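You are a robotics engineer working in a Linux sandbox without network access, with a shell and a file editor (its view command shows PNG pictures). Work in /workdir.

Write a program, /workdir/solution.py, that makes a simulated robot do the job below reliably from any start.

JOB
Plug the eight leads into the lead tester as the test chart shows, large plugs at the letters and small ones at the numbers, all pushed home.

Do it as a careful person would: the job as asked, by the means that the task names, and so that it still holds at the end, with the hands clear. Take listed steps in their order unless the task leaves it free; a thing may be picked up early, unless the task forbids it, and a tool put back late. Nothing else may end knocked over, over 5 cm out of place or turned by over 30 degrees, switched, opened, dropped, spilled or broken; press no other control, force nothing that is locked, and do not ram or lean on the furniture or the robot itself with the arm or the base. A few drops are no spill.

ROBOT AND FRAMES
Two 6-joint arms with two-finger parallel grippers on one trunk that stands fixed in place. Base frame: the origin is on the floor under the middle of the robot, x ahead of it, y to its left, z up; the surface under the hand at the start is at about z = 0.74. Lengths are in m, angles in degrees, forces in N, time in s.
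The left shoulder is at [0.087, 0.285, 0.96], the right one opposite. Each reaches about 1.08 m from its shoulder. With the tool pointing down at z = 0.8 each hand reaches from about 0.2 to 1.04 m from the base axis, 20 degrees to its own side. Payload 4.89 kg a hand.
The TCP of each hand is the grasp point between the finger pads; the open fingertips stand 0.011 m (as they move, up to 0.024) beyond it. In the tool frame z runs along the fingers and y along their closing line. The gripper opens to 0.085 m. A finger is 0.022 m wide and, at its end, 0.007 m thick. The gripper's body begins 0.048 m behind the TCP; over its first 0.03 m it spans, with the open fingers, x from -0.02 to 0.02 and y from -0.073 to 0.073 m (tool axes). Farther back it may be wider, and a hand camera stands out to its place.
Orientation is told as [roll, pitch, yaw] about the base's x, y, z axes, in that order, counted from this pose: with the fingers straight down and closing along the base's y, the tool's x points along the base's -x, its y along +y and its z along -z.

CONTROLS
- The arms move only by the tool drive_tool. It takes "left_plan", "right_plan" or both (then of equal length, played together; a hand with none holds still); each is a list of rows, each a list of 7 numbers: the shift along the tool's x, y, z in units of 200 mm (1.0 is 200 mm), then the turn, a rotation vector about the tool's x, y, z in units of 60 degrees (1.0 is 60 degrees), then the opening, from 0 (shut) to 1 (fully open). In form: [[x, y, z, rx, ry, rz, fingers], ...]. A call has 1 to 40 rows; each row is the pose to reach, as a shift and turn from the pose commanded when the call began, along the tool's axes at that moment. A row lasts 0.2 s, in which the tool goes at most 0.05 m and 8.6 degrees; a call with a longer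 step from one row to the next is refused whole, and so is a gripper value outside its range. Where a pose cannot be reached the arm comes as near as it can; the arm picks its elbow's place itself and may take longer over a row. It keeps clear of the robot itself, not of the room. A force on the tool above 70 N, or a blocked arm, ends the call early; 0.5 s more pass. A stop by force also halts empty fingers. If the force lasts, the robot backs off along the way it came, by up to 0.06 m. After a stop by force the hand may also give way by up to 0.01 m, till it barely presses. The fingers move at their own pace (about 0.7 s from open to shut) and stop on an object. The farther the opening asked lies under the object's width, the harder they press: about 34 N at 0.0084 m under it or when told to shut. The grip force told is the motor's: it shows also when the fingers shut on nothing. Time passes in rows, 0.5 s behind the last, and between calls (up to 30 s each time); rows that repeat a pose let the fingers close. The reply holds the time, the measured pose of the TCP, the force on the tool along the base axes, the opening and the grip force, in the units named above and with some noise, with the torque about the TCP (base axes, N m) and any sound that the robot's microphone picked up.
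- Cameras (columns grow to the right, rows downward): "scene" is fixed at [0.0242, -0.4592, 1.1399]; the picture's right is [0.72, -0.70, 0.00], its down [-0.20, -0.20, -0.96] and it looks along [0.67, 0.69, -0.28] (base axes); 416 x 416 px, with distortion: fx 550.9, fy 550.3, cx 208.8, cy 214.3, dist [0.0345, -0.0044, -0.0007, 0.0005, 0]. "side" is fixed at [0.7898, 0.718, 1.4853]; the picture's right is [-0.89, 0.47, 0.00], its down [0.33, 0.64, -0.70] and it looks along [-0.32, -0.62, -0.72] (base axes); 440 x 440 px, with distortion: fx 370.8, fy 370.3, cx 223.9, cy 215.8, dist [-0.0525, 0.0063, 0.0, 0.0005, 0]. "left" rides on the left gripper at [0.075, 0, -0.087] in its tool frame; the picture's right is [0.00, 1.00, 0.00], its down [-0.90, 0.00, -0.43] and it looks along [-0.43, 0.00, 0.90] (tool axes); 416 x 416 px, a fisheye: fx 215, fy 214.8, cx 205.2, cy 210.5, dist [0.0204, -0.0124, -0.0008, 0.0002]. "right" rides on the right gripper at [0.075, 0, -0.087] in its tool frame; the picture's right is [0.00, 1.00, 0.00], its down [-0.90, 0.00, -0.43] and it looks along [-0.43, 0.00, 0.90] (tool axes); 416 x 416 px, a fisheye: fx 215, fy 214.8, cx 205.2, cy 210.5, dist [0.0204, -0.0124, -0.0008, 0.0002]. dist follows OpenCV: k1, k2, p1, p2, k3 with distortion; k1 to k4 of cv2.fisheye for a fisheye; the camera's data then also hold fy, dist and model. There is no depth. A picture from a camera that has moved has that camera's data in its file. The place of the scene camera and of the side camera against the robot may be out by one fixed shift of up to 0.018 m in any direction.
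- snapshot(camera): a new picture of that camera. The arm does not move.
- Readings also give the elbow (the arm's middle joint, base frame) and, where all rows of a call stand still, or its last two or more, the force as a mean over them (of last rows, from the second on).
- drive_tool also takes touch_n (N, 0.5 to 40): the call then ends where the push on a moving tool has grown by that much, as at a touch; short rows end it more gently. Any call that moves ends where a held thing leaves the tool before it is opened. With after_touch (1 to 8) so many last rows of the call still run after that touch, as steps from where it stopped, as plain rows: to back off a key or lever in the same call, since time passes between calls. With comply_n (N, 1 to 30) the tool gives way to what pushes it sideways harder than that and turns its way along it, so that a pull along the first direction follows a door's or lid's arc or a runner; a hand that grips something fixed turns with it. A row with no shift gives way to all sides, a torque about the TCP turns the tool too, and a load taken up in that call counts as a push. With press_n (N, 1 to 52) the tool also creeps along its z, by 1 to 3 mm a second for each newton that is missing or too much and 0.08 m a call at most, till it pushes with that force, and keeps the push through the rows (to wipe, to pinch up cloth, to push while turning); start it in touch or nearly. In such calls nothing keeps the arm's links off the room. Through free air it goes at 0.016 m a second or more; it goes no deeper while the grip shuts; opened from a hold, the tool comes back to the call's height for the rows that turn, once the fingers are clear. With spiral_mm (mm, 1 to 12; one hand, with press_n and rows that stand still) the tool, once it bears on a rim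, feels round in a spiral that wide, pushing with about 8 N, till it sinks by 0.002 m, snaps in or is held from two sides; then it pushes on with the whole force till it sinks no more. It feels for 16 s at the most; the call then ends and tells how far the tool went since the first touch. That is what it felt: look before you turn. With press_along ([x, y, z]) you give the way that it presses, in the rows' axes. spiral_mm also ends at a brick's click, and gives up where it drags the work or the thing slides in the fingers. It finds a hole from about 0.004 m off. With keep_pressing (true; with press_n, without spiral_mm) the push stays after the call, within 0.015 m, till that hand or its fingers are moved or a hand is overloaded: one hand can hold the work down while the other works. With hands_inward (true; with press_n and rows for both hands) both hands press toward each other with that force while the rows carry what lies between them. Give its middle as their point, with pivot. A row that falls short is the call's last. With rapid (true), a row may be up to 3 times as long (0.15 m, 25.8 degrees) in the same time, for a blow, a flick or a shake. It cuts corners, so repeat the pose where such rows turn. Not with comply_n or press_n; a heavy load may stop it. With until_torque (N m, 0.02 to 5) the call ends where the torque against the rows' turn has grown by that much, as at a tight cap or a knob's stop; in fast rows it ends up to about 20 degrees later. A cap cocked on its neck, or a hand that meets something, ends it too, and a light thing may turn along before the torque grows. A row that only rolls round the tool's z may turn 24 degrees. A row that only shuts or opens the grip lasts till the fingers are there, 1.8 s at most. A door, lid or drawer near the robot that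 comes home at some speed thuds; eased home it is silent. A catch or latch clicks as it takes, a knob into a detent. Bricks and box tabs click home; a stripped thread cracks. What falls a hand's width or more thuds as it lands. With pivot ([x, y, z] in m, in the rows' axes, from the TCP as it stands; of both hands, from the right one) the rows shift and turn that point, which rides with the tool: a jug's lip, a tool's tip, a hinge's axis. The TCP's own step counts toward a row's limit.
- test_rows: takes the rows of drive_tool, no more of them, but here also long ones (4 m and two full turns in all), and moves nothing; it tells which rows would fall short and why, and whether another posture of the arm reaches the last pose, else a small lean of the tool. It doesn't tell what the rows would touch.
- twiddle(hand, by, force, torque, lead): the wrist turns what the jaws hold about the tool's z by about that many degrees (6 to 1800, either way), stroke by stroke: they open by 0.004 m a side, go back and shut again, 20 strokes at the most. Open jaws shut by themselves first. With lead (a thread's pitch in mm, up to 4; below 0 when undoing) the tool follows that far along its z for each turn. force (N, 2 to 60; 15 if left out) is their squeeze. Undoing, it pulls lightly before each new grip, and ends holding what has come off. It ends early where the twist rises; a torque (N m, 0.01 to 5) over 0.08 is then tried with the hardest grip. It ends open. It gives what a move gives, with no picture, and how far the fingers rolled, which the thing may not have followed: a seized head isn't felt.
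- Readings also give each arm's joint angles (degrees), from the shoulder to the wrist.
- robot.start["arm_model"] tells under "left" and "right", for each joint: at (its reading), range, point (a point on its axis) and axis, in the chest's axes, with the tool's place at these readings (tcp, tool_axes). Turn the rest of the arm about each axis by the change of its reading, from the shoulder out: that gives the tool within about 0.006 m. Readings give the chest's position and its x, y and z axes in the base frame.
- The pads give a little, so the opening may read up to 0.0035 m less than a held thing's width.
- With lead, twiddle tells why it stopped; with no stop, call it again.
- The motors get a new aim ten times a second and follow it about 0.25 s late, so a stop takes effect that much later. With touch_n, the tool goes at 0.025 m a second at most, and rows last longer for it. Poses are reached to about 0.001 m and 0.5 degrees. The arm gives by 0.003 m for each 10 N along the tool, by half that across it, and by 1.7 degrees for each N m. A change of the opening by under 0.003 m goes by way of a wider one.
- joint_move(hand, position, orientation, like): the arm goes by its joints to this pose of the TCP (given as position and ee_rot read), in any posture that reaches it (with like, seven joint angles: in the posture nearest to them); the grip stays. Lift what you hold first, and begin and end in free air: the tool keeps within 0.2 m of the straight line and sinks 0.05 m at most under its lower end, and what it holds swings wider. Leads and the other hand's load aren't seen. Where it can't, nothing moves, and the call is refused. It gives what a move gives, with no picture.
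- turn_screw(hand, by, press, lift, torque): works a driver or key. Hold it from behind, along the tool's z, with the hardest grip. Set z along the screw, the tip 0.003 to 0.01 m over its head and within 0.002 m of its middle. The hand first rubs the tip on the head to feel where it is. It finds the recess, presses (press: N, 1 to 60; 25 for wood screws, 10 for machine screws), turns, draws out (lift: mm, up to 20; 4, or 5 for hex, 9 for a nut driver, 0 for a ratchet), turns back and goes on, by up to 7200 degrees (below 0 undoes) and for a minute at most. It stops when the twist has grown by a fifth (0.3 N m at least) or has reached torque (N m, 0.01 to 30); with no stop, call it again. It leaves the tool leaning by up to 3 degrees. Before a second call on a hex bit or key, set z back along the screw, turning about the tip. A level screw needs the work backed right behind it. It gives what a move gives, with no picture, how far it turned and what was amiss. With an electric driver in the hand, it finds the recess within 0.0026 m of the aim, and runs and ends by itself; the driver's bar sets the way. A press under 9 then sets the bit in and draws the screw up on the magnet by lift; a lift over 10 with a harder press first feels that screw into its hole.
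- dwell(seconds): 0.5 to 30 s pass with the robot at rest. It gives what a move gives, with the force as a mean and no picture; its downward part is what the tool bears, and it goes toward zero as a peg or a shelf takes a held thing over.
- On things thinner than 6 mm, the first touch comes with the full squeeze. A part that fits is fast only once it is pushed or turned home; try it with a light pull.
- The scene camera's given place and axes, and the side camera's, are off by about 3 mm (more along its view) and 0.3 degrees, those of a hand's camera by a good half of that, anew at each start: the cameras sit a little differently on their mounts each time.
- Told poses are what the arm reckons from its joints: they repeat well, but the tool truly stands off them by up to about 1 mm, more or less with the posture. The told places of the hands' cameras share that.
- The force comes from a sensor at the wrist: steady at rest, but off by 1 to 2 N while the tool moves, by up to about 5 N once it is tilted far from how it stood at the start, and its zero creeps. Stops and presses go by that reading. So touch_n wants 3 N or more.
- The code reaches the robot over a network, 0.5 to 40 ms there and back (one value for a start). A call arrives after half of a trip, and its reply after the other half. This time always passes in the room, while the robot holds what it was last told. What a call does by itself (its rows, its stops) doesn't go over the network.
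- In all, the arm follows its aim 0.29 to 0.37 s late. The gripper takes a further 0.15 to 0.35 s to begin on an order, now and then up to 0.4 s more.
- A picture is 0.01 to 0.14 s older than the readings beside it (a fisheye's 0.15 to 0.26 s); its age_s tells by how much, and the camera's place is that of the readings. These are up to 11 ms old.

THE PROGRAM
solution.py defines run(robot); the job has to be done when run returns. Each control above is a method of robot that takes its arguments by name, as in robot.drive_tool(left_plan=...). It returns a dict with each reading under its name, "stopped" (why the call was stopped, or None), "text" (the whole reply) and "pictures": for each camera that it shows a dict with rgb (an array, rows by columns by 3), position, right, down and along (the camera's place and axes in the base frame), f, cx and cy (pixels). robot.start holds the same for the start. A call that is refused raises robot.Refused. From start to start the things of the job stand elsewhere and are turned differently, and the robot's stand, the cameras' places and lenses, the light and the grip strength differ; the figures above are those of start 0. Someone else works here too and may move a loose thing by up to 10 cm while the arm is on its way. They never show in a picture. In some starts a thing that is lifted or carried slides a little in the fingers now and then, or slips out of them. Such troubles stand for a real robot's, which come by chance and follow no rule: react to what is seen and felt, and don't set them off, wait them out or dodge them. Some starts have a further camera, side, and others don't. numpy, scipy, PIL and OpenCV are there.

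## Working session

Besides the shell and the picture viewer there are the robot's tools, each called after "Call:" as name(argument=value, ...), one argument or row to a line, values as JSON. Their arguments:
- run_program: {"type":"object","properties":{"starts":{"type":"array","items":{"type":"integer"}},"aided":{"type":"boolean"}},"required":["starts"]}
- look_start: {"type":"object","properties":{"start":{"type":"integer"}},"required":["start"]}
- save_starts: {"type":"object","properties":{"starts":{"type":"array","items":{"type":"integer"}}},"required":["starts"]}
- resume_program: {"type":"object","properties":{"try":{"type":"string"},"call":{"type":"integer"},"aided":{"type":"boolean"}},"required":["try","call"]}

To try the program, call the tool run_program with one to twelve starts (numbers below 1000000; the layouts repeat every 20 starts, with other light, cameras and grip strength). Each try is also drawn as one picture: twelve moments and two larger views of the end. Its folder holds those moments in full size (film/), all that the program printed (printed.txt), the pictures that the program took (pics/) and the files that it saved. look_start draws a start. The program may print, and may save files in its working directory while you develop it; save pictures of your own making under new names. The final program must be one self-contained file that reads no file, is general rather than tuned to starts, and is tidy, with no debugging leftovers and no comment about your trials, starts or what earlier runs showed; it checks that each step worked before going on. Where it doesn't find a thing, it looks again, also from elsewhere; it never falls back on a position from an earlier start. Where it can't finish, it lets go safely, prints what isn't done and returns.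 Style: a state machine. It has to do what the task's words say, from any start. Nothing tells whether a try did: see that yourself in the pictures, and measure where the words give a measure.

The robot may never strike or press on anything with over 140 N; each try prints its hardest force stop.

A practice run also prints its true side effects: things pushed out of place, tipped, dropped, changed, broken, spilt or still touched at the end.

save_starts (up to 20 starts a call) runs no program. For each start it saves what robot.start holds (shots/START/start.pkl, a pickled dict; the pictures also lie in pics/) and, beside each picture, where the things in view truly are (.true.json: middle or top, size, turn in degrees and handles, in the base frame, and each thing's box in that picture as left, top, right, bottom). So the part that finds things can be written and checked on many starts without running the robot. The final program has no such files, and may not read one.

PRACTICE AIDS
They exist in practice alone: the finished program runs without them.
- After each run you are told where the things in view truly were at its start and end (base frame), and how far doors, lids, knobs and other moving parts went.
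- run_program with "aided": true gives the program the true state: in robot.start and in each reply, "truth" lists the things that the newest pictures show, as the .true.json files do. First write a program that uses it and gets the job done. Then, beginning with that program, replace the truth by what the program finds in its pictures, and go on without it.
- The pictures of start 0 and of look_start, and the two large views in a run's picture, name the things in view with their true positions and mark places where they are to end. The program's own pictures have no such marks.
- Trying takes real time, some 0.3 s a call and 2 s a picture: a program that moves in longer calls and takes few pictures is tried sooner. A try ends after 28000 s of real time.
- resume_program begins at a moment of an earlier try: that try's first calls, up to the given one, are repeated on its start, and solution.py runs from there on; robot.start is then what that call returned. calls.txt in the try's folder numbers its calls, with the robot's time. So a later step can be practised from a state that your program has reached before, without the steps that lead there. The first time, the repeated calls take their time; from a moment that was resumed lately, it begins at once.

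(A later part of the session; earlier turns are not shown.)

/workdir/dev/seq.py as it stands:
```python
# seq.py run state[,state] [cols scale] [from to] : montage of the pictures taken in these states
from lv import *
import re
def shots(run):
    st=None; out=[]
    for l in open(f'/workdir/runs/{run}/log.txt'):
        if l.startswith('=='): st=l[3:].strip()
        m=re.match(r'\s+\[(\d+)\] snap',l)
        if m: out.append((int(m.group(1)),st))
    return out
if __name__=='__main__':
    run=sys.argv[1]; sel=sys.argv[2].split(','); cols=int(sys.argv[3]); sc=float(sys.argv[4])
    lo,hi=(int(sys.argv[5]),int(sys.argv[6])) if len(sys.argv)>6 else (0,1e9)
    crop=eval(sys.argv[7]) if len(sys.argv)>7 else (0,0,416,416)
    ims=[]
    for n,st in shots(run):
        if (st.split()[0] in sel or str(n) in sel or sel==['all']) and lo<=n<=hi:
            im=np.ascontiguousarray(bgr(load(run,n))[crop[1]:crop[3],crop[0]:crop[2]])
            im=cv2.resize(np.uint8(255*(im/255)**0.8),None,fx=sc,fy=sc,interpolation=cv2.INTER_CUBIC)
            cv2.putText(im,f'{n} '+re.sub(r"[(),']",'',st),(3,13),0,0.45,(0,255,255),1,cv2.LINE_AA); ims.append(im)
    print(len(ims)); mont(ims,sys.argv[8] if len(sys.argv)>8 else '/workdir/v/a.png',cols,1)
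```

Call:
run_program(
  starts=[72,74,75,77],
  aided=true,
)

```text
start 72: the program ran to its end; ended at 1076 s after 507 calls; force stops 0; side effects: none; picture: runs/022_start72/film.png
truly, at the start (base frame, m): red test lead middle [0.342, 0.305, 0.743]; red lead large plug middle [0.439, 0.336, 0.747], turned -78.0 degrees; red lead small plug middle [0.397, 0.297, 0.746], turned -78.0 degrees; orange test lead middle [0.41, -0.126, 0.743]; orange lead large plug middle [0.507, -0.094, 0.747], turned -77.0 degrees; orange lead small plug middle [0.465, -0.134, 0.746], turned -78.0 degrees; yellow test lead middle [0.278, 0.151, 0.743]; yellow lead large plug middle [0.38, 0.146, 0.747], turned -100.0 degrees; yellow lead small plug middle [0.327, 0.124, 0.746], turned -100.0 degrees; green test lead middle [0.289, 0.011, 0.743]; green lead large plug middle [0.389, -0.011, 0.747], turned -108.0 degrees; green lead small plug middle [0.333, -0.024, 0.746], turned -108.0 degrees; blue test lead middle [0.284, 0.398, 0.743]; blue lead large plug middle [0.387, 0.394, 0.747], turned -99.0 degrees; blue lead small plug middle [0.334, 0.371, 0.746], turned -99.0 degrees; purple test lead middle [0.314, 0.092, 0.743]
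truly, at the end (base frame, m): red test lead middle [0.416, 0.185, 0.786]; red lead large plug middle [0.485, 0.158, 0.761], turned 111.0 degrees; red lead small plug middle [0.492, 0.241, 0.807], turned 109.0 degrees; orange test lead middle [0.46, 0.071, 0.789]; orange lead large plug middle [0.524, 0.051, 0.761], turned -71.0 degrees; orange lead small plug middle [0.531, 0.134, 0.808], turned -70.0 degrees; yellow test lead middle [0.42, 0.181, 0.796]; yellow lead large plug middle [0.459, 0.23, 0.761], turned -72.0 degrees; yellow lead small plug middle [0.518, 0.17, 0.807], turned -71.0 degrees; green test lead middle [0.49, 0.026, 0.778]; green lead large plug middle [0.549, -0.02, 0.761], turned -72.0 degrees; green lead small plug middle [0.557, 0.063, 0.808], turned -70.0 degrees; blue test lead middle [0.429, 0.159, 0.786]; blue lead large plug middle [0.473, 0.194, 0.761], turned -70.0 degrees; blue lead small plug middle [0.506, 0.205, 0.807], turned -68.0 degrees; purple test lead middle [0.497, 0.023, 0.772]
16 
Gl l -161 -69 8 | -38 -1 -1 0.98 w 0.02  lane -8 0.2 c1.2 -> -231 -129 [ 1.2 0.4 1.1 snap ] 
Ul l -106 5 8 | -34 -2 -1 0.97 w 0.02  lane 32 0.155 c0.9 -> -155 -112 DROP -112 -9 362 lost 0.0 
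Ol l -78 -188 7 | -6 -1 0 0.97 w 0.02  lane 32 0.17 c0.4 -> -168 -158 [ 1.5 0.2 0.5 snap ] 
Yl l -116 81 8 | -29 0 0 0.98 w 0.02  lane 0 0.185 c4.0 -> -215 111 [ 1.1 0.5 1.1 snap ] 
Pl l -126 -295 8 | -41 -1 -2 0.96 w 0.02  lane 40 0.2 c0.3 -> -177 -231 [ 1.0 0.3 0.9 snap ] 
Kl l -138 154 7 | -34 -2 0 0.98 w 0.02  lane 8 0.2 c1.0 -> -225 -28 [ 2.0 0.5 0.8 snap ] 
Bl l -26 312 7 | -28 -1 -2 0.98 w 0.02  lane 0 0.17 c1.5 -> -200 73 [ 1.6 0.4 0.5 snap ] 
Rl l 4 240 7 | -8 -1 0 0.98 w 0.02  lane -32 0.2 c2.4 -> -216 136 DROP -69 202 361 lost 0.0 
Rl r -82 209 8 | -49 9 22 0.9 w 0.0168 0.0152 shift -58 
Rl l -132 165 9 | -65 4 -13 0.85 w 0.0168 0.0152 shift 58 
Ul r -280 12 9 | -123 -11 0 0.99 w 0.02  lane 8 0.2 c1.3 -> -225 -66 [ 2.5 0.3 3.5 snap ] 
Rl r -160 90 7 | -58 1 0 0.98 w 0.02  lane -24 0.185 c0.2 -> -211 106 [ 3.9 -0.0 1.3 snap ] 
Rs r -156 153 7 | 70 1 -2 0.99 w 0.0152  DROP -159 146 68 snag [ 0.  0. -1.] 0.07 lost 0.0 
Rs l -150 158 6 | 73 1 -1 0.99 w 0.0152  [ 1.3 0.1 0.8 snap ] 
Us l -246 -26 8 | -217 8 0 0.98 w 0.0152  [ 2.4 -0.0 0.6 snap ] 
Bs l -207 26 6 | -106 -1 -3 0.96 w 0.0152  [ 2.9 0.1 -0.1 snap ] 
Ks l -217 -30 6 | -114 -3 -1 0.98 w 0.0152  [ 2.7 0.5 1.0 snap ] 
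Ps l -160 -212 6 | -80 -1 -2 0.98 w 0.0148  DROP -129 -182 118 snag [ 1.  1. -0.] 0.12 lost 0.0 
Ps r -149 -192 6 | -74 -1 -3 0.97 w 0.0152  [ 2.8 0.3 1.3 snap ] 
Ys l -206 198 5 | -147 -1 -1 0.99 w 0.0152  [ 3.3 0.6 1.5 snap ] 
Os l -150 -153 6 | -75 1 -1 0.98 w 0.0152  [ 3.1 0.1 0.3 snap ] 
Gs l -232 -122 5 | -137 -1 1 0.99 w 0.0148  [ 3.0 0.4 0.6 snap ] 
All plugs are home.

start 74: the program ran to its end; ended at 1418 s after 670 calls; force stops 0; side effects: none; picture: runs/022_start74/film.png
truly, at the start (base frame, m): red test lead middle [0.474, 0.391, 0.743]; red lead large plug middle [0.572, 0.364, 0.747], turned -112.0 degrees; red lead small plug middle [0.516, 0.354, 0.746], turned -112.0 degrees; orange test lead middle [0.406, -0.047, 0.743]; orange lead large plug middle [0.508, -0.048, 0.747], turned -97.0 degrees; orange lead small plug middle [0.456, -0.072, 0.746], turned -97.0 degrees; yellow test lead middle [0.433, 0.191, 0.743]; yellow lead large plug middle [0.535, 0.192, 0.747], turned -95.0 degrees; yellow lead small plug middle [0.483, 0.167, 0.746], turned -95.0 degrees; green test lead middle [0.463, 0.082, 0.743]; green lead large plug middle [0.566, 0.084, 0.747], turned -101.0 degrees; green lead small plug middle [0.512, 0.063, 0.746], turned -101.0 degrees; blue test lead middle [0.389, 0.474, 0.743]; blue lead large plug middle [0.486, 0.441, 0.747], turned -115.0 degrees; blue lead small plug middle [0.428, 0.435, 0.746], turned -115.0 degrees; purple test lead middle [0.45, 0.121, 0.743]
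truly, at the end (base frame, m): red test lead middle [0.636, 0.231, 0.772]; red lead large plug middle [0.661, 0.196, 0.761], turned -98.0 degrees; red lead small plug middle [0.708, 0.266, 0.807], turned -99.0 degrees; orange test lead middle [0.556, 0.029, 0.774]; orange lead large plug middle [0.581, 0.107, 0.749], turned 146.0 degrees; orange lead small plug middle [0.539, 0.088, 0.754], turned 70.0 degrees; yellow test lead middle [0.64, 0.234, 0.779]; yellow lead large plug middle [0.673, 0.272, 0.761], turned -100.0 degrees; yellow lead small plug middle [0.696, 0.191, 0.807], turned -99.0 degrees; green test lead middle [0.587, 0.048, 0.789]; green lead large plug middle [0.632, 0.01, 0.761], turned -100.0 degrees; green lead small plug middle [0.678, 0.078, 0.807], turned -97.0 degrees; blue test lead middle [0.635, 0.237, 0.779]; blue lead large plug middle [0.667, 0.234, 0.761], turned -99.0 degrees; blue lead small plug middle [0.702, 0.229, 0.808], turned 81.0 degrees; purple test lead middle [0.586, 0.06, 0.788]
16 
Kl l -179 93 7 | -25 -1 0 0.97 w 0.02  lane -24 0.2 c0.4 -> -225 74 [ 1.0 -0.2 0.7 snap ] 
Rl l -127 209 8 | -13 0 -2 0.97 w 0.02  lane -40 0.2 c0.5 -> -205 160 [ 0.8 0.0 0.7 snap ] 
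Bl l -224 272 8 | -16 0 -2 0.97 w 0.02  lane -56 0.2 c0.8 -> -174 239 [ 0.6 0.3 0.4 snap ] 
Yl l -137 33 7 | 4 0 -1 0.98 w 0.02  lane -40 0.2 c2.2 -> -205 236 DROP -144 135 361 lost 0.0 
Ul l -112 -18 8 | 12 0 -1 0.98 w 0.02  lane -8 0.2 c0.3 -> -231 -15 [ 0.7 -0.2 1.0 snap ] 
Gl l -90 -69 8 | -2 -1 -2 0.97 w 0.02  lane 0 0.2 c0.6 -> -230 -155 [ 0.0 0.1 1.2 snap ] 
Ol l -127 -208 7 | 2 0 0 0.97 w 0.02  lane 24 0.155 c0.6 -> -166 -134 DROP -130 -177 362 lost 0.0 
Yl l -210 198 10 | -118 12 0 0.97 w 0.02  lane -40 0.2 c2.0 -> -205 236 [ 0.8 -0.2 1.4 snap ] 
Pl l 28 -227 7 | -8 -1 -1 0.97 w 0.02  lane 48 0.2 c1.2 -> -158 -249 [ 1.3 -0.1 0.9 snap ] 
Ol r -154 -178 10 | -24 10 19 0.91 doubt comb -0.025 lost 0.0169 
Ol l -142 -188 11 | -67 12 -1 0.98 w 0.02  shift  
Ol r -107 -150 10 | -57 5 -4 0.95 w 0.02  lane 0 0.185 c0.6 -> -215 -79 [ -1.5 -0.6 2.1  ] [ 0.5 -0.2 2.1  ] 
Ol l -106 -53 10 | 6 -5 25 0.96 w 0.0172 0.0148 shift -58 
Ol r -135 -19 9 | 18 -4 23 0.95 w 0.0172 0.0151 shift 58 
Ol l -151 29 9 | 40 -7 -22 0.8 w 0.0172 0.0151 shift -58 
Ol r -143 17 7 | 29 -7 18 0.95 w 0.0172 0.0148 shift 58 
Ol l -150 -12 13 | 51 0 33 0.88 w 0.0169 0.0151 shift -58 
Ps l -76 -217 6 | -47 -1 -1 0.99 w 0.0148  [ 1.5 -0.0 0.1 snap ] 
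Ys l -197 250 8 | 183 14 1 0.98 w 0.0148  [ 1.1 -0.6 0.4 snap ] 
Gs l -228 -151 6 | -138 -1 0 0.99 w 0.0151  [ 1.4 -0.5 0.9 snap ] 
Us l -233 -9 6 | -140 -1 -2 0.99 w 0.0151  [ 1.5 -0.5 1.1 snap ] 
Bs l -162 249 6 | 162 0 1 0.98 w 0.0148  DROP -21 95 148 lost 0.0 
Bs l -164 202 8 | 108 -2 -5 0.94 w 0.0192  comb -0.025 
Bs l -162 182 10 | 113 -1 -47 0.97 w 0.0151 0.014 shift  
Rs l -208 168 6 | 181 1 -1 0.99 w 0.0151  [ 1.1 -0.3 0.8 snap ] 
Ks l -221 86 6 | -157 -2 -1 0.99 w 0.0148  [ 1.2 -0.4 0.9 snap ] 
Bs l -141 228 12 | 93 3 -42 0.97 w 0.0135  [ -6.1 0.8 0.9  ] [ -5.8 -4.0 -3.0  ] 
Bs l -132 198 6 | 91 0 -1 0.99 w 0.0151  [ 2.0 -0.0 0.9 snap ] 
Not done: no plug is home in 4, F

start 75: the program ran to its end; ended at 1126 s after 539 calls; force stops 0; side effects: none; picture: runs/022_start75/film.png
truly, at the start (base frame, m): red test lead middle [0.501, 0.258, 0.743]; red lead large plug middle [0.597, 0.295, 0.747], turned -75.0 degrees; red lead small plug middle [0.557, 0.253, 0.746], turned -75.0 degrees; orange test lead middle [0.503, -0.124, 0.743]; orange lead large plug middle [0.605, -0.136, 0.747], turned -110.0 degrees; orange lead small plug middle [0.549, -0.148, 0.746], turned -110.0 degrees; yellow test lead middle [0.399, 0.076, 0.743]; yellow lead large plug middle [0.499, 0.098, 0.747], turned -84.0 degrees; yellow lead small plug middle [0.454, 0.063, 0.746], turned -84.0 degrees; green test lead middle [0.419, -0.052, 0.743]; green lead large plug middle [0.514, -0.089, 0.747], turned -117.0 degrees; green lead small plug middle [0.457, -0.093, 0.746], turned -117.0 degrees; blue test lead middle [0.555, 0.363, 0.743]; blue lead large plug middle [0.657, 0.373, 0.747], turned -91.0 degrees; blue lead small plug middle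 [0.608, 0.343, 0.746], turned -91.0 degrees; purple test lead middle [0.465, -0.009, 0.743]
truly, at the end (base frame, m): red test lead middle [0.619, 0.176, 0.761]; red lead large plug middle [0.645, 0.123, 0.761], turned -71.0 degrees; red lead small plug middle [0.658, 0.206, 0.807], turned -74.0 degrees; orange test lead middle [0.627, 0.065, 0.777]; orange lead large plug middle [0.676, 0.014, 0.761], turned -75.0 degrees; orange lead small plug middle [0.688, 0.097, 0.806], turned -79.0 degrees; yellow test lead middle [0.587, 0.131, 0.794]; yellow lead large plug middle [0.625, 0.196, 0.761], turned -72.0 degrees; yellow lead small plug middle [0.679, 0.133, 0.808], turned -74.0 degrees; green test lead middle [0.641, -0.009, 0.775]; green lead large plug middle [0.697, -0.059, 0.761], turned -76.0 degrees; green lead small plug middle [0.709, 0.024, 0.807], turned -75.0 degrees; blue test lead middle [0.582, 0.156, 0.805]; blue lead large plug middle [0.635, 0.16, 0.761], turned 108.0 degrees; blue lead small plug middle [0.668, 0.171, 0.807], turned 103.0 degrees; purple test lead middle [0.644, -0.034, 0.779]
16 
Kl r -140 147 6 | -30 -2 -2 0.96 w 0.02  lane -40 0.2 c0.9 -> -205 122 [ 0.0 -0.2 0.8 snap ] 
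Rl l -13 235 7 | -1 0 -2 0.97 w 0.02  lane -56 0.2 c1.2 -> -174 201 [ 1.3 -0.2 0.3 snap ] 
Yl l -161 72 7 | -9 0 0 0.97 w 0.02  lane -24 0.2 c0.7 -> -225 188 [ 1.4 0.4 1.2 snap ] 
Ul l -121 -30 7 | -11 0 -1 0.97 w 0.02  lane -8 0.155 c0.1 -> -187 -22 DROP -124 -14 361 lost 0.0 
Ul r -233 -54 9 | -84 -14 -3 0.95 w 0.02  lane -8 0.155 c0.1 -> -187 -22 [ 0.8 -0.4 1.3 snap ] 
Ol r -122 -183 7 | -36 -1 -4 0.96 w 0.02  lane -16 0.185 c1.1 -> -215 -32 [ 0.4 0.5 1.3 snap ] 
Gl r -197 -112 7 | -43 -1 -4 0.95 w 0.02  lane 8 0.155 c0.4 -> -181 -174 [ 0.5 0.5 1.2 snap ] 
Bl l 66 294 8 | -16 0 -2 0.97 w 0.02  lane 0 0.2 c0.8 -> -230 73 DROP -6 245 361 lost 0.0 
Bl r -157 239 9 | -97 -14 2 0.95 w 0.0204  lane 0 0.2 c0.8 -> -230 73 [ 0.6 0.2 0.2 snap ] 
Pl r -98 -322 7 | -46 -2 -4 0.96 w 0.02  lane 48 0.2 c0.6 -> -158 -249 [ 1.2 0.2 0.5 snap ] 
Ps r -136 -221 6 | -67 -2 -3 0.97 w 0.0148  [ 0.7 0.7 0.5 snap ] 
Bs r -229 143 6 | 127 1 2 0.97 blocked 6 tug 0.024 0.0092 shift  lost 0.0092 
Bs l -183 179 5 | 97 2 -1 0.99 w 0.0152  [ 0.8 0.2 1.1 snap ] 
Gs l -200 -175 6 | -108 -2 -2 0.98 w 0.0148  [ -1.0 0.3 -1.7 snap ] 
Os l -203 -41 5 | -139 1 -1 0.99 w 0.0152  [ 1.0 0.2 0.8 snap ] 
Us l -185 38 6 | 97 -1 0 0.99 w 0.0148  [ 1.7 -0.4 0.8 snap ] 
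Ys l -218 214 6 | -165 0 -1 0.99 w 0.0148  DROP -21 57 148 lost 0.0 
Ys r -62 48 6 | -22 8 -1 0.95 blocked 5 comb -0.025 lost 0.012 
Ys l -50 47 1 | -14 4 -2 0.93 blocked 9 tug comb -0.025 lost 0.0127 
Rs l -137 185 5 | -188 -1 0 0.99 w 0.0148  [ 0.2 -0.3 1.3 snap ] 
Ks l -186 123 5 | -178 -1 -1 0.99 w 0.0148  [ 0.7 -0.0 0.5 snap ] 
Ys r -51 55 4 | -7 3 0 0.96 blocked 3 comb -0.042 
Ys r -97 61 6 | -35 0 -2 0.98 w 0.0152  [ 0.8 0.7 -0.1 snap ] 
All plugs are home.

start 77: the program ran to its end; ended at 1159 s after 574 calls; force stops 0; side effects: none; picture: runs/022_start77/film.png
truly, at the start (base frame, m): red test lead middle [0.454, 0.247, 0.743]; red lead large plug middle [0.544, 0.296, 0.747], turned -68.0 degrees; red lead small plug middle [0.51, 0.25, 0.746], turned -68.0 degrees; orange test lead middle [0.328, -0.218, 0.743]; orange lead large plug middle [0.428, -0.198, 0.747], turned -85.0 degrees; orange lead small plug middle [0.382, -0.232, 0.746], turned -85.0 degrees; yellow test lead middle [0.377, 0.046, 0.743]; yellow lead large plug middle [0.47, 0.087, 0.747], turned -73.0 degrees; yellow lead small plug middle [0.432, 0.044, 0.746], turned -73.0 degrees; green test lead middle [0.427, -0.071, 0.743]; green lead large plug middle [0.522, -0.032, 0.747], turned -74.0 degrees; green lead small plug middle [0.483, -0.075, 0.746], turned -74.0 degrees; blue test lead middle [0.257, 0.273, 0.743]; blue lead large plug middle [0.359, 0.276, 0.747], turned -95.0 degrees; blue lead small plug middle [0.308, 0.25, 0.746], turned -95.0 degrees; purple test lead middle [0.306, -0.039, 0.743]
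truly, at the end (base frame, m): red test lead middle [0.531, 0.117, 0.78]; red lead large plug middle [0.577, 0.057, 0.761], turned -86.0 degrees; red lead small plug middle [0.605, 0.136, 0.807], turned -85.0 degrees; orange test lead middle [0.542, 0.003, 0.787]; orange lead large plug middle [0.588, -0.056, 0.761], turned -87.0 degrees; orange lead small plug middle [0.616, 0.022, 0.808], turned -84.0 degrees; yellow test lead middle [0.521, 0.076, 0.79]; yellow lead large plug middle [0.57, 0.133, 0.761], turned -86.0 degrees; yellow lead small plug middle [0.612, 0.06, 0.808], turned -85.0 degrees; green test lead middle [0.542, -0.077, 0.778]; green lead large plug middle [0.594, -0.132, 0.761], turned -87.0 degrees; green lead small plug middle [0.622, -0.053, 0.808], turned -85.0 degrees; blue test lead middle [0.522, 0.094, 0.803]; blue lead large plug middle [0.574, 0.095, 0.761], turned -87.0 degrees; blue lead small plug middle [0.609, 0.097, 0.808], turned -83.0 degrees; purple test lead middle [0.521, -0.084, 0.796]
16 
Yl r -117 95 7 | 12 0 0 0.97 w 0.02  lane -40 0.2 c1.9 -> -205 236 [ 1.4 -1.1 1.4 snap ] 
Gl r -76 -28 7 | 11 0 -2 0.96 w 0.02  lane -8 0.2 c1.1 -> -231 -129 [ 1.6 -1.8 0.9 snap ] 
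Ul r -191 2 6 | 4 0 -1 0.97 w 0.02  lane 0 0.17 c0.1 -> -200 -41 [ 2.3 -1.7 1.4 snap ] 
Kl r -193 170 6 | 30 -2 0 0.97 w 0.02  lane -16 0.2 c0.1 -> -230 48 DROP -189 119 361 lost 0.0 
Ol r -184 -185 7 | 0 0 -2 0.95 w 0.02  lane 40 0.2 c0.7 -> -177 -193 [ 0.5 -1.3 1.1 snap ] 
Pl r -50 -210 7 | 22 0 -1 0.97 w 0.02  lane 48 0.2 c0.5 -> -158 -249 [ 0.4 -1.7 0.8 snap ] 
Rl l -25 298 7 | 18 -2 0 0.98 w 0.02  lane -16 0.155 c0.0 -> -186 74 DROP -54 243 362 lost 0.0 
Rl r -151 199 10 | -103 10 -1 0.98 w 0.02  lane -16 0.17 c0.0 -> -201 78 [ 1.4 -1.3 1.3 snap ] 
Bl r -210 293 7 | -10 -1 0 0.98 w 0.02  lane -32 0.17 c0.2 -> -191 158 [ 1.2 -1.6 0.5 snap ] 
Kl l -335 84 11 | -88 -15 -3 0.89 doubt 
Kl l -335 84 11 | -89 -16 -3 0.89 doubt 
Kl r -336 82 12 | -88 -17 -4 0.84 doubt 
Kl r -335 81 11 | -89 -17 -3 0.87 doubt 
Kl l -335 83 11 | -89 -17 -4 0.89 doubt 
Kl l -334 83 11 | -89 -17 -3 0.88 doubt 
Kl r -336 82 11 | -89 -18 -5 0.87 doubt 
Kl r -336 82 11 | -88 -17 -4 0.86 doubt 
Bs l -196 151 5 | -142 -2 -2 0.99 w 0.0149  [ 1.0 -1.1 1.3 snap ] 
Rs l -204 82 6 | -129 0 -1 0.99 w 0.0149  [ 0.0 -0.7 1.1 snap ] 
Ps l -125 -215 6 | -62 -1 -3 0.96 w 0.0149  [ 0.3 -1.5 1.3 snap ] 
Os l -171 -167 7 | -87 -1 -3 0.98 w 0.0149  [ 0.2 -1.1 0.7 snap ] 
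Us l -191 -41 6 | -106 -3 -1 0.98 w 0.0152  DROP -21 -133 148 lost 0.0 
Us unfound 13 
Gs r -230 -126 6 | -137 -2 1 0.99 w 0.0152  [ 2.0 -1.9 1.3 snap ] 
Ys l -202 248 6 | -177 0 -2 0.99 w 0.0149  [ 1.9 0.2 0.6 snap ] 
Us unfound 5 
Us unfound 5 
Us unfound 5 
Not done: no plug is home in 5, 8, D
```

```bash
cd /workdir/dev && python - <<'E'
from seq import *
for run,keys in (('022_start74',("(1, 'large')",)),('022_start77',("(7, 'large')","(5, 'small')"))):
    print(run,' '.join(f"{n}{st[0]}" for n,st in shots(run) if any(k in st for k in keys)))
E
grep -n "spiral_mm" ../runs/022_start74/log.txt | grep -v snap | cut -c1-260
```

```text
022_start74 176f 178i 180i 194c 196c 246f 248f 250f 252f 254f 257i 259i 270c 272c 274f 276i 278i 290c 292c 294f 297i 299i 309p 322c 324c 326f 328f 330f 332f 334f 336f 338f 340i 342i 354c 356c 358f 360f 362f 365i 367i 380c 382c 384f 386i 388i 400c 402c 404f 407i 409i 422c 424c 426f 428f 430f 432i 434i
022_start77 107f 109i 111i 125c 127c 249f 252f 254f 256i 258i 260c 262c 264f 266i 268i 270c 272c 274f 277i 279i 281c 283c 285f 287i 289i 291c 293c 295f 298i 300i 302c 304c 306f 308i 310i 312c 314c 316f 319i 321i 323c 325c 327f 329i 331i 410f 412i 414i 428f 430f 432f 434f 436f 439f 441f 443f 445f 447f 449f 451f 494f 496f 498f 500f 502f 505f 507f 509f 511f 513f 515f 517f 519f 522f 524f 526f 528f 531f 533f 535f 537f 539f 541f 543f 545f 548f 550f 552f 554f 557f 559f 561f 563f 565f 567f 569f 571c 573c
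1068:  [311] t=684.3 (23s) r n=2 {'press_n': 15, 'spiral_mm': 6, 'press_along': [-1, 0, 0]} p=[0.6353, 0.0853, 0.7848] r=[0.1, 3.3, -8.6] F=[-7.95, 2.32, 1.13] w=0.02  stopped in row 2 (right hand): it sank and bears again, or is held from two sides; the comma
1070:  [313] t=691.7 (16s) r n=2 {'press_n': 15, 'spiral_mm': 12, 'press_along': [-1, 0, 0]} p=[0.6373, 0.0854, 0.7848] r=[0.1, 4.5, -8.7] F=[-9.26, 1.83, 1.89] w=0.02  stopped in row 2 (right hand): it sank and bears again, or is held from two sides; the comm
1945:  [638] t=1340.9 (66s) l n=2 {'press_n': 15, 'spiral_mm': 6, 'press_along': [-1, 0, 0]} p=[0.6899, 0.232, 0.8313] r=[3.1, 0.4, -8.7] F=[-7.07, 1.51, 1.07] w=0.012  
1947:  [640] t=1359.7 (63s) l n=2 {'press_n': 15, 'spiral_mm': 12, 'press_along': [-1, 0, 0]} p=[0.6894, 0.2273, 0.8274] r=[1.8, 0.4, -9.0] F=[-7.15, 1.37, 0.05] w=0.012  
```

```bash
cd /workdir/dev && python seq.py 022_start74 297,299,309,322,340,342,365,367,386,388,407,432 4 1.2 0 999 "(50,100,370,400)" && python seq.py 022_start77 125,256,258,428,430,432,494,571 4 0.92 0 999 "(0,0,416,416)" /workdir/v/b.png; awk '/grasp \(1, .large.\)/{c++} c==3{print; n++} n>44{exit}' ../runs/022_start74/log.txt | grep -v spot | cut -c1-220
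```

```text
12
8
== grasp (1, 'large')
  [300] t=644.1 (1s) r n=5  p=[0.534, 0.0133, 0.8689] r=[0.0, -0.1, -66.5] F=[-0.36, 0.68, -0.14] w=0.0273  
  [301] t=645.4 (1s) r n=3  p=[0.5338, 0.0126, 0.804] r=[0.0, -0.1, -66.5] F=[-0.5, 0.6, -0.3] w=0.0273  
  [302] t=647.7 (2s) r n=8 {'touch_n': 4} p=[0.5343, 0.0131, 0.7689] r=[0.0, -0.1, -66.5] F=[-0.5, 0.2, 0.3] w=0.0273  
  [303] t=649.0 (2s) r n=1  p=[0.5343, 0.0131, 0.7689] r=[0.0, -0.1, -66.5] F=[-0.73, 0.08, 0.02] w=0.02  
  [304] t=649.9 (1s) r n=1  p=[0.5343, 0.0131, 0.7689] r=[0.0, -0.1, -66.5] F=[-0.59, 0.18, -0.06] w=0.02  
== lift (1, 'large')
  [305] t=663.9 (32s) r n=35 {'touch_n': 6} p=[0.5339, 0.0141, 1.1014] r=[0.0, -0.2, -66.5] F=[-0.3, 0.5, 0.0] w=0.02  
== lay (1, 'large')
  [306] t=666.6 (6s) r n=10  p=[0.4942, 0.1169, 1.1007] r=[-0.3, -0.1, -9.1] F=[-0.94, 0.52, 0.06] w=0.02  
  [307] t=670.5 (9s) r n=16  p=[0.6198, 0.0869, 0.8617] r=[-0.3, -0.1, -9.1] F=[-0.5, 0.6, 0.2] w=0.02  
== present (1, 'large')
  [308] t=674.7 (12s) r n=16 {'touch_n': 6} p=[0.6197, 0.0866, 0.783] r=[-0.3, -0.1, -9.1] F=[-0.27, -0.07, -0.41] w=0.02  
  [309] snap right
== insert (1, 'large')
  [310] t=675.7 (3s) r n=1  p=[0.6243, 0.0874, 0.7827] r=[-0.3, -0.1, -9.1] F=[0.0, 1.1, -0.1] w=0.02  
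  [311] t=684.3 (23s) r n=2 {'press_n': 15, 'spiral_mm': 6, 'press_along': [-1, 0, 0]} p=[0.6353, 0.0853, 0.7848] r=[0.1, 3.3, -8.6] F=[-7.95, 2.32, 1.13] w=0.02  stopped in row 2 (right hand): it sank and bears again, o
  [312] t=685.6 (3s) r n=3  p=[0.6246, 0.0872, 0.7829] r=[0.0, 0.2, -9.1] F=[-1.0, 0.6, 0.3] w=0.02  
  [313] t=691.7 (16s) r n=2 {'press_n': 15, 'spiral_mm': 12, 'press_along': [-1, 0, 0]} p=[0.6373, 0.0854, 0.7848] r=[0.1, 4.5, -8.7] F=[-9.26, 1.83, 1.89] w=0.02  stopped in row 2 (right hand): it sank and bears again, 
  [314] t=693.2 (4s) r n=4  p=[0.6202, 0.0882, 0.7827] r=[0.0, 0.3, -8.8] F=[-1.1, 0.7, -0.8] w=0.02  
== put_back (1, 'large')
  [315] t=695.5 (5s) r n=8  p=[0.5793, 0.0998, 0.8804] r=[0.0, 0.3, -8.8] F=[-0.5, 0.5, 0.1] w=0.02  
  [316] t=697.0 (3s) r n=4  p=[0.5378, 0.1107, 0.8043] r=[0.0, 0.3, -8.8] F=[-0.2, 0.3, 0.5] w=0.02  
  [317] t=699.3 (6s) r n=8 {'touch_n': 4} p=[0.5381, 0.1107, 0.7695] r=[0.0, 0.4, -8.8] F=[-0.4, 0.5, 0.3] w=0.02  
== let_go (1, 'large')
  [318] t=701.0 (4s) r n=1  p=[0.5381, 0.1107, 0.7694] r=[0.0, 0.4, -8.8] F=[-0.36, 0.47, -0.11] w=0.0281  
  [319] t=702.9 (3s) r n=6  p=[0.539, 0.1104, 0.9004] r=[0.1, 0.3, -8.8] F=[-0.7, 0.5, -0.8] w=0.0281  
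== choose (1, 'large')
  [320] t=707.2 (4s) r n=18  p=[0.5005, -0.6198, 1.2008] r=[0.0, 0.1, -0.1] F=[-1.1, 0.1, -0.7] w=0.0281  
  [321] t=710.5 (3s) l n=13  p=[0.5913, 0.2926, 0.9033] r=[0.1, 0.1, -0.1] F=[-0.07, -0.85, -0.8] w=0.0853  
  [322] snap left
      try [('small', np.float64(0.99), 5)]
      try [('small', np.float64(0.99), 7)]
      try [('small', np.float64(0.99), 0)]
      try [('small', np.float64(0.97), 2)]
      try [('small', np.float64(0.95), 4)]
  [323] t=713.7 (2s) l n=8  p=[0.5519, 0.0365, 0.9029] r=[0.1, 0.1, -0.2] F=[-0.45, -1.38, -0.7] w=0.0853  
  [324] snap left
      try [('large', np.float64(0.69), None)]
      try [('large', np.float64(0.66), None)]
```

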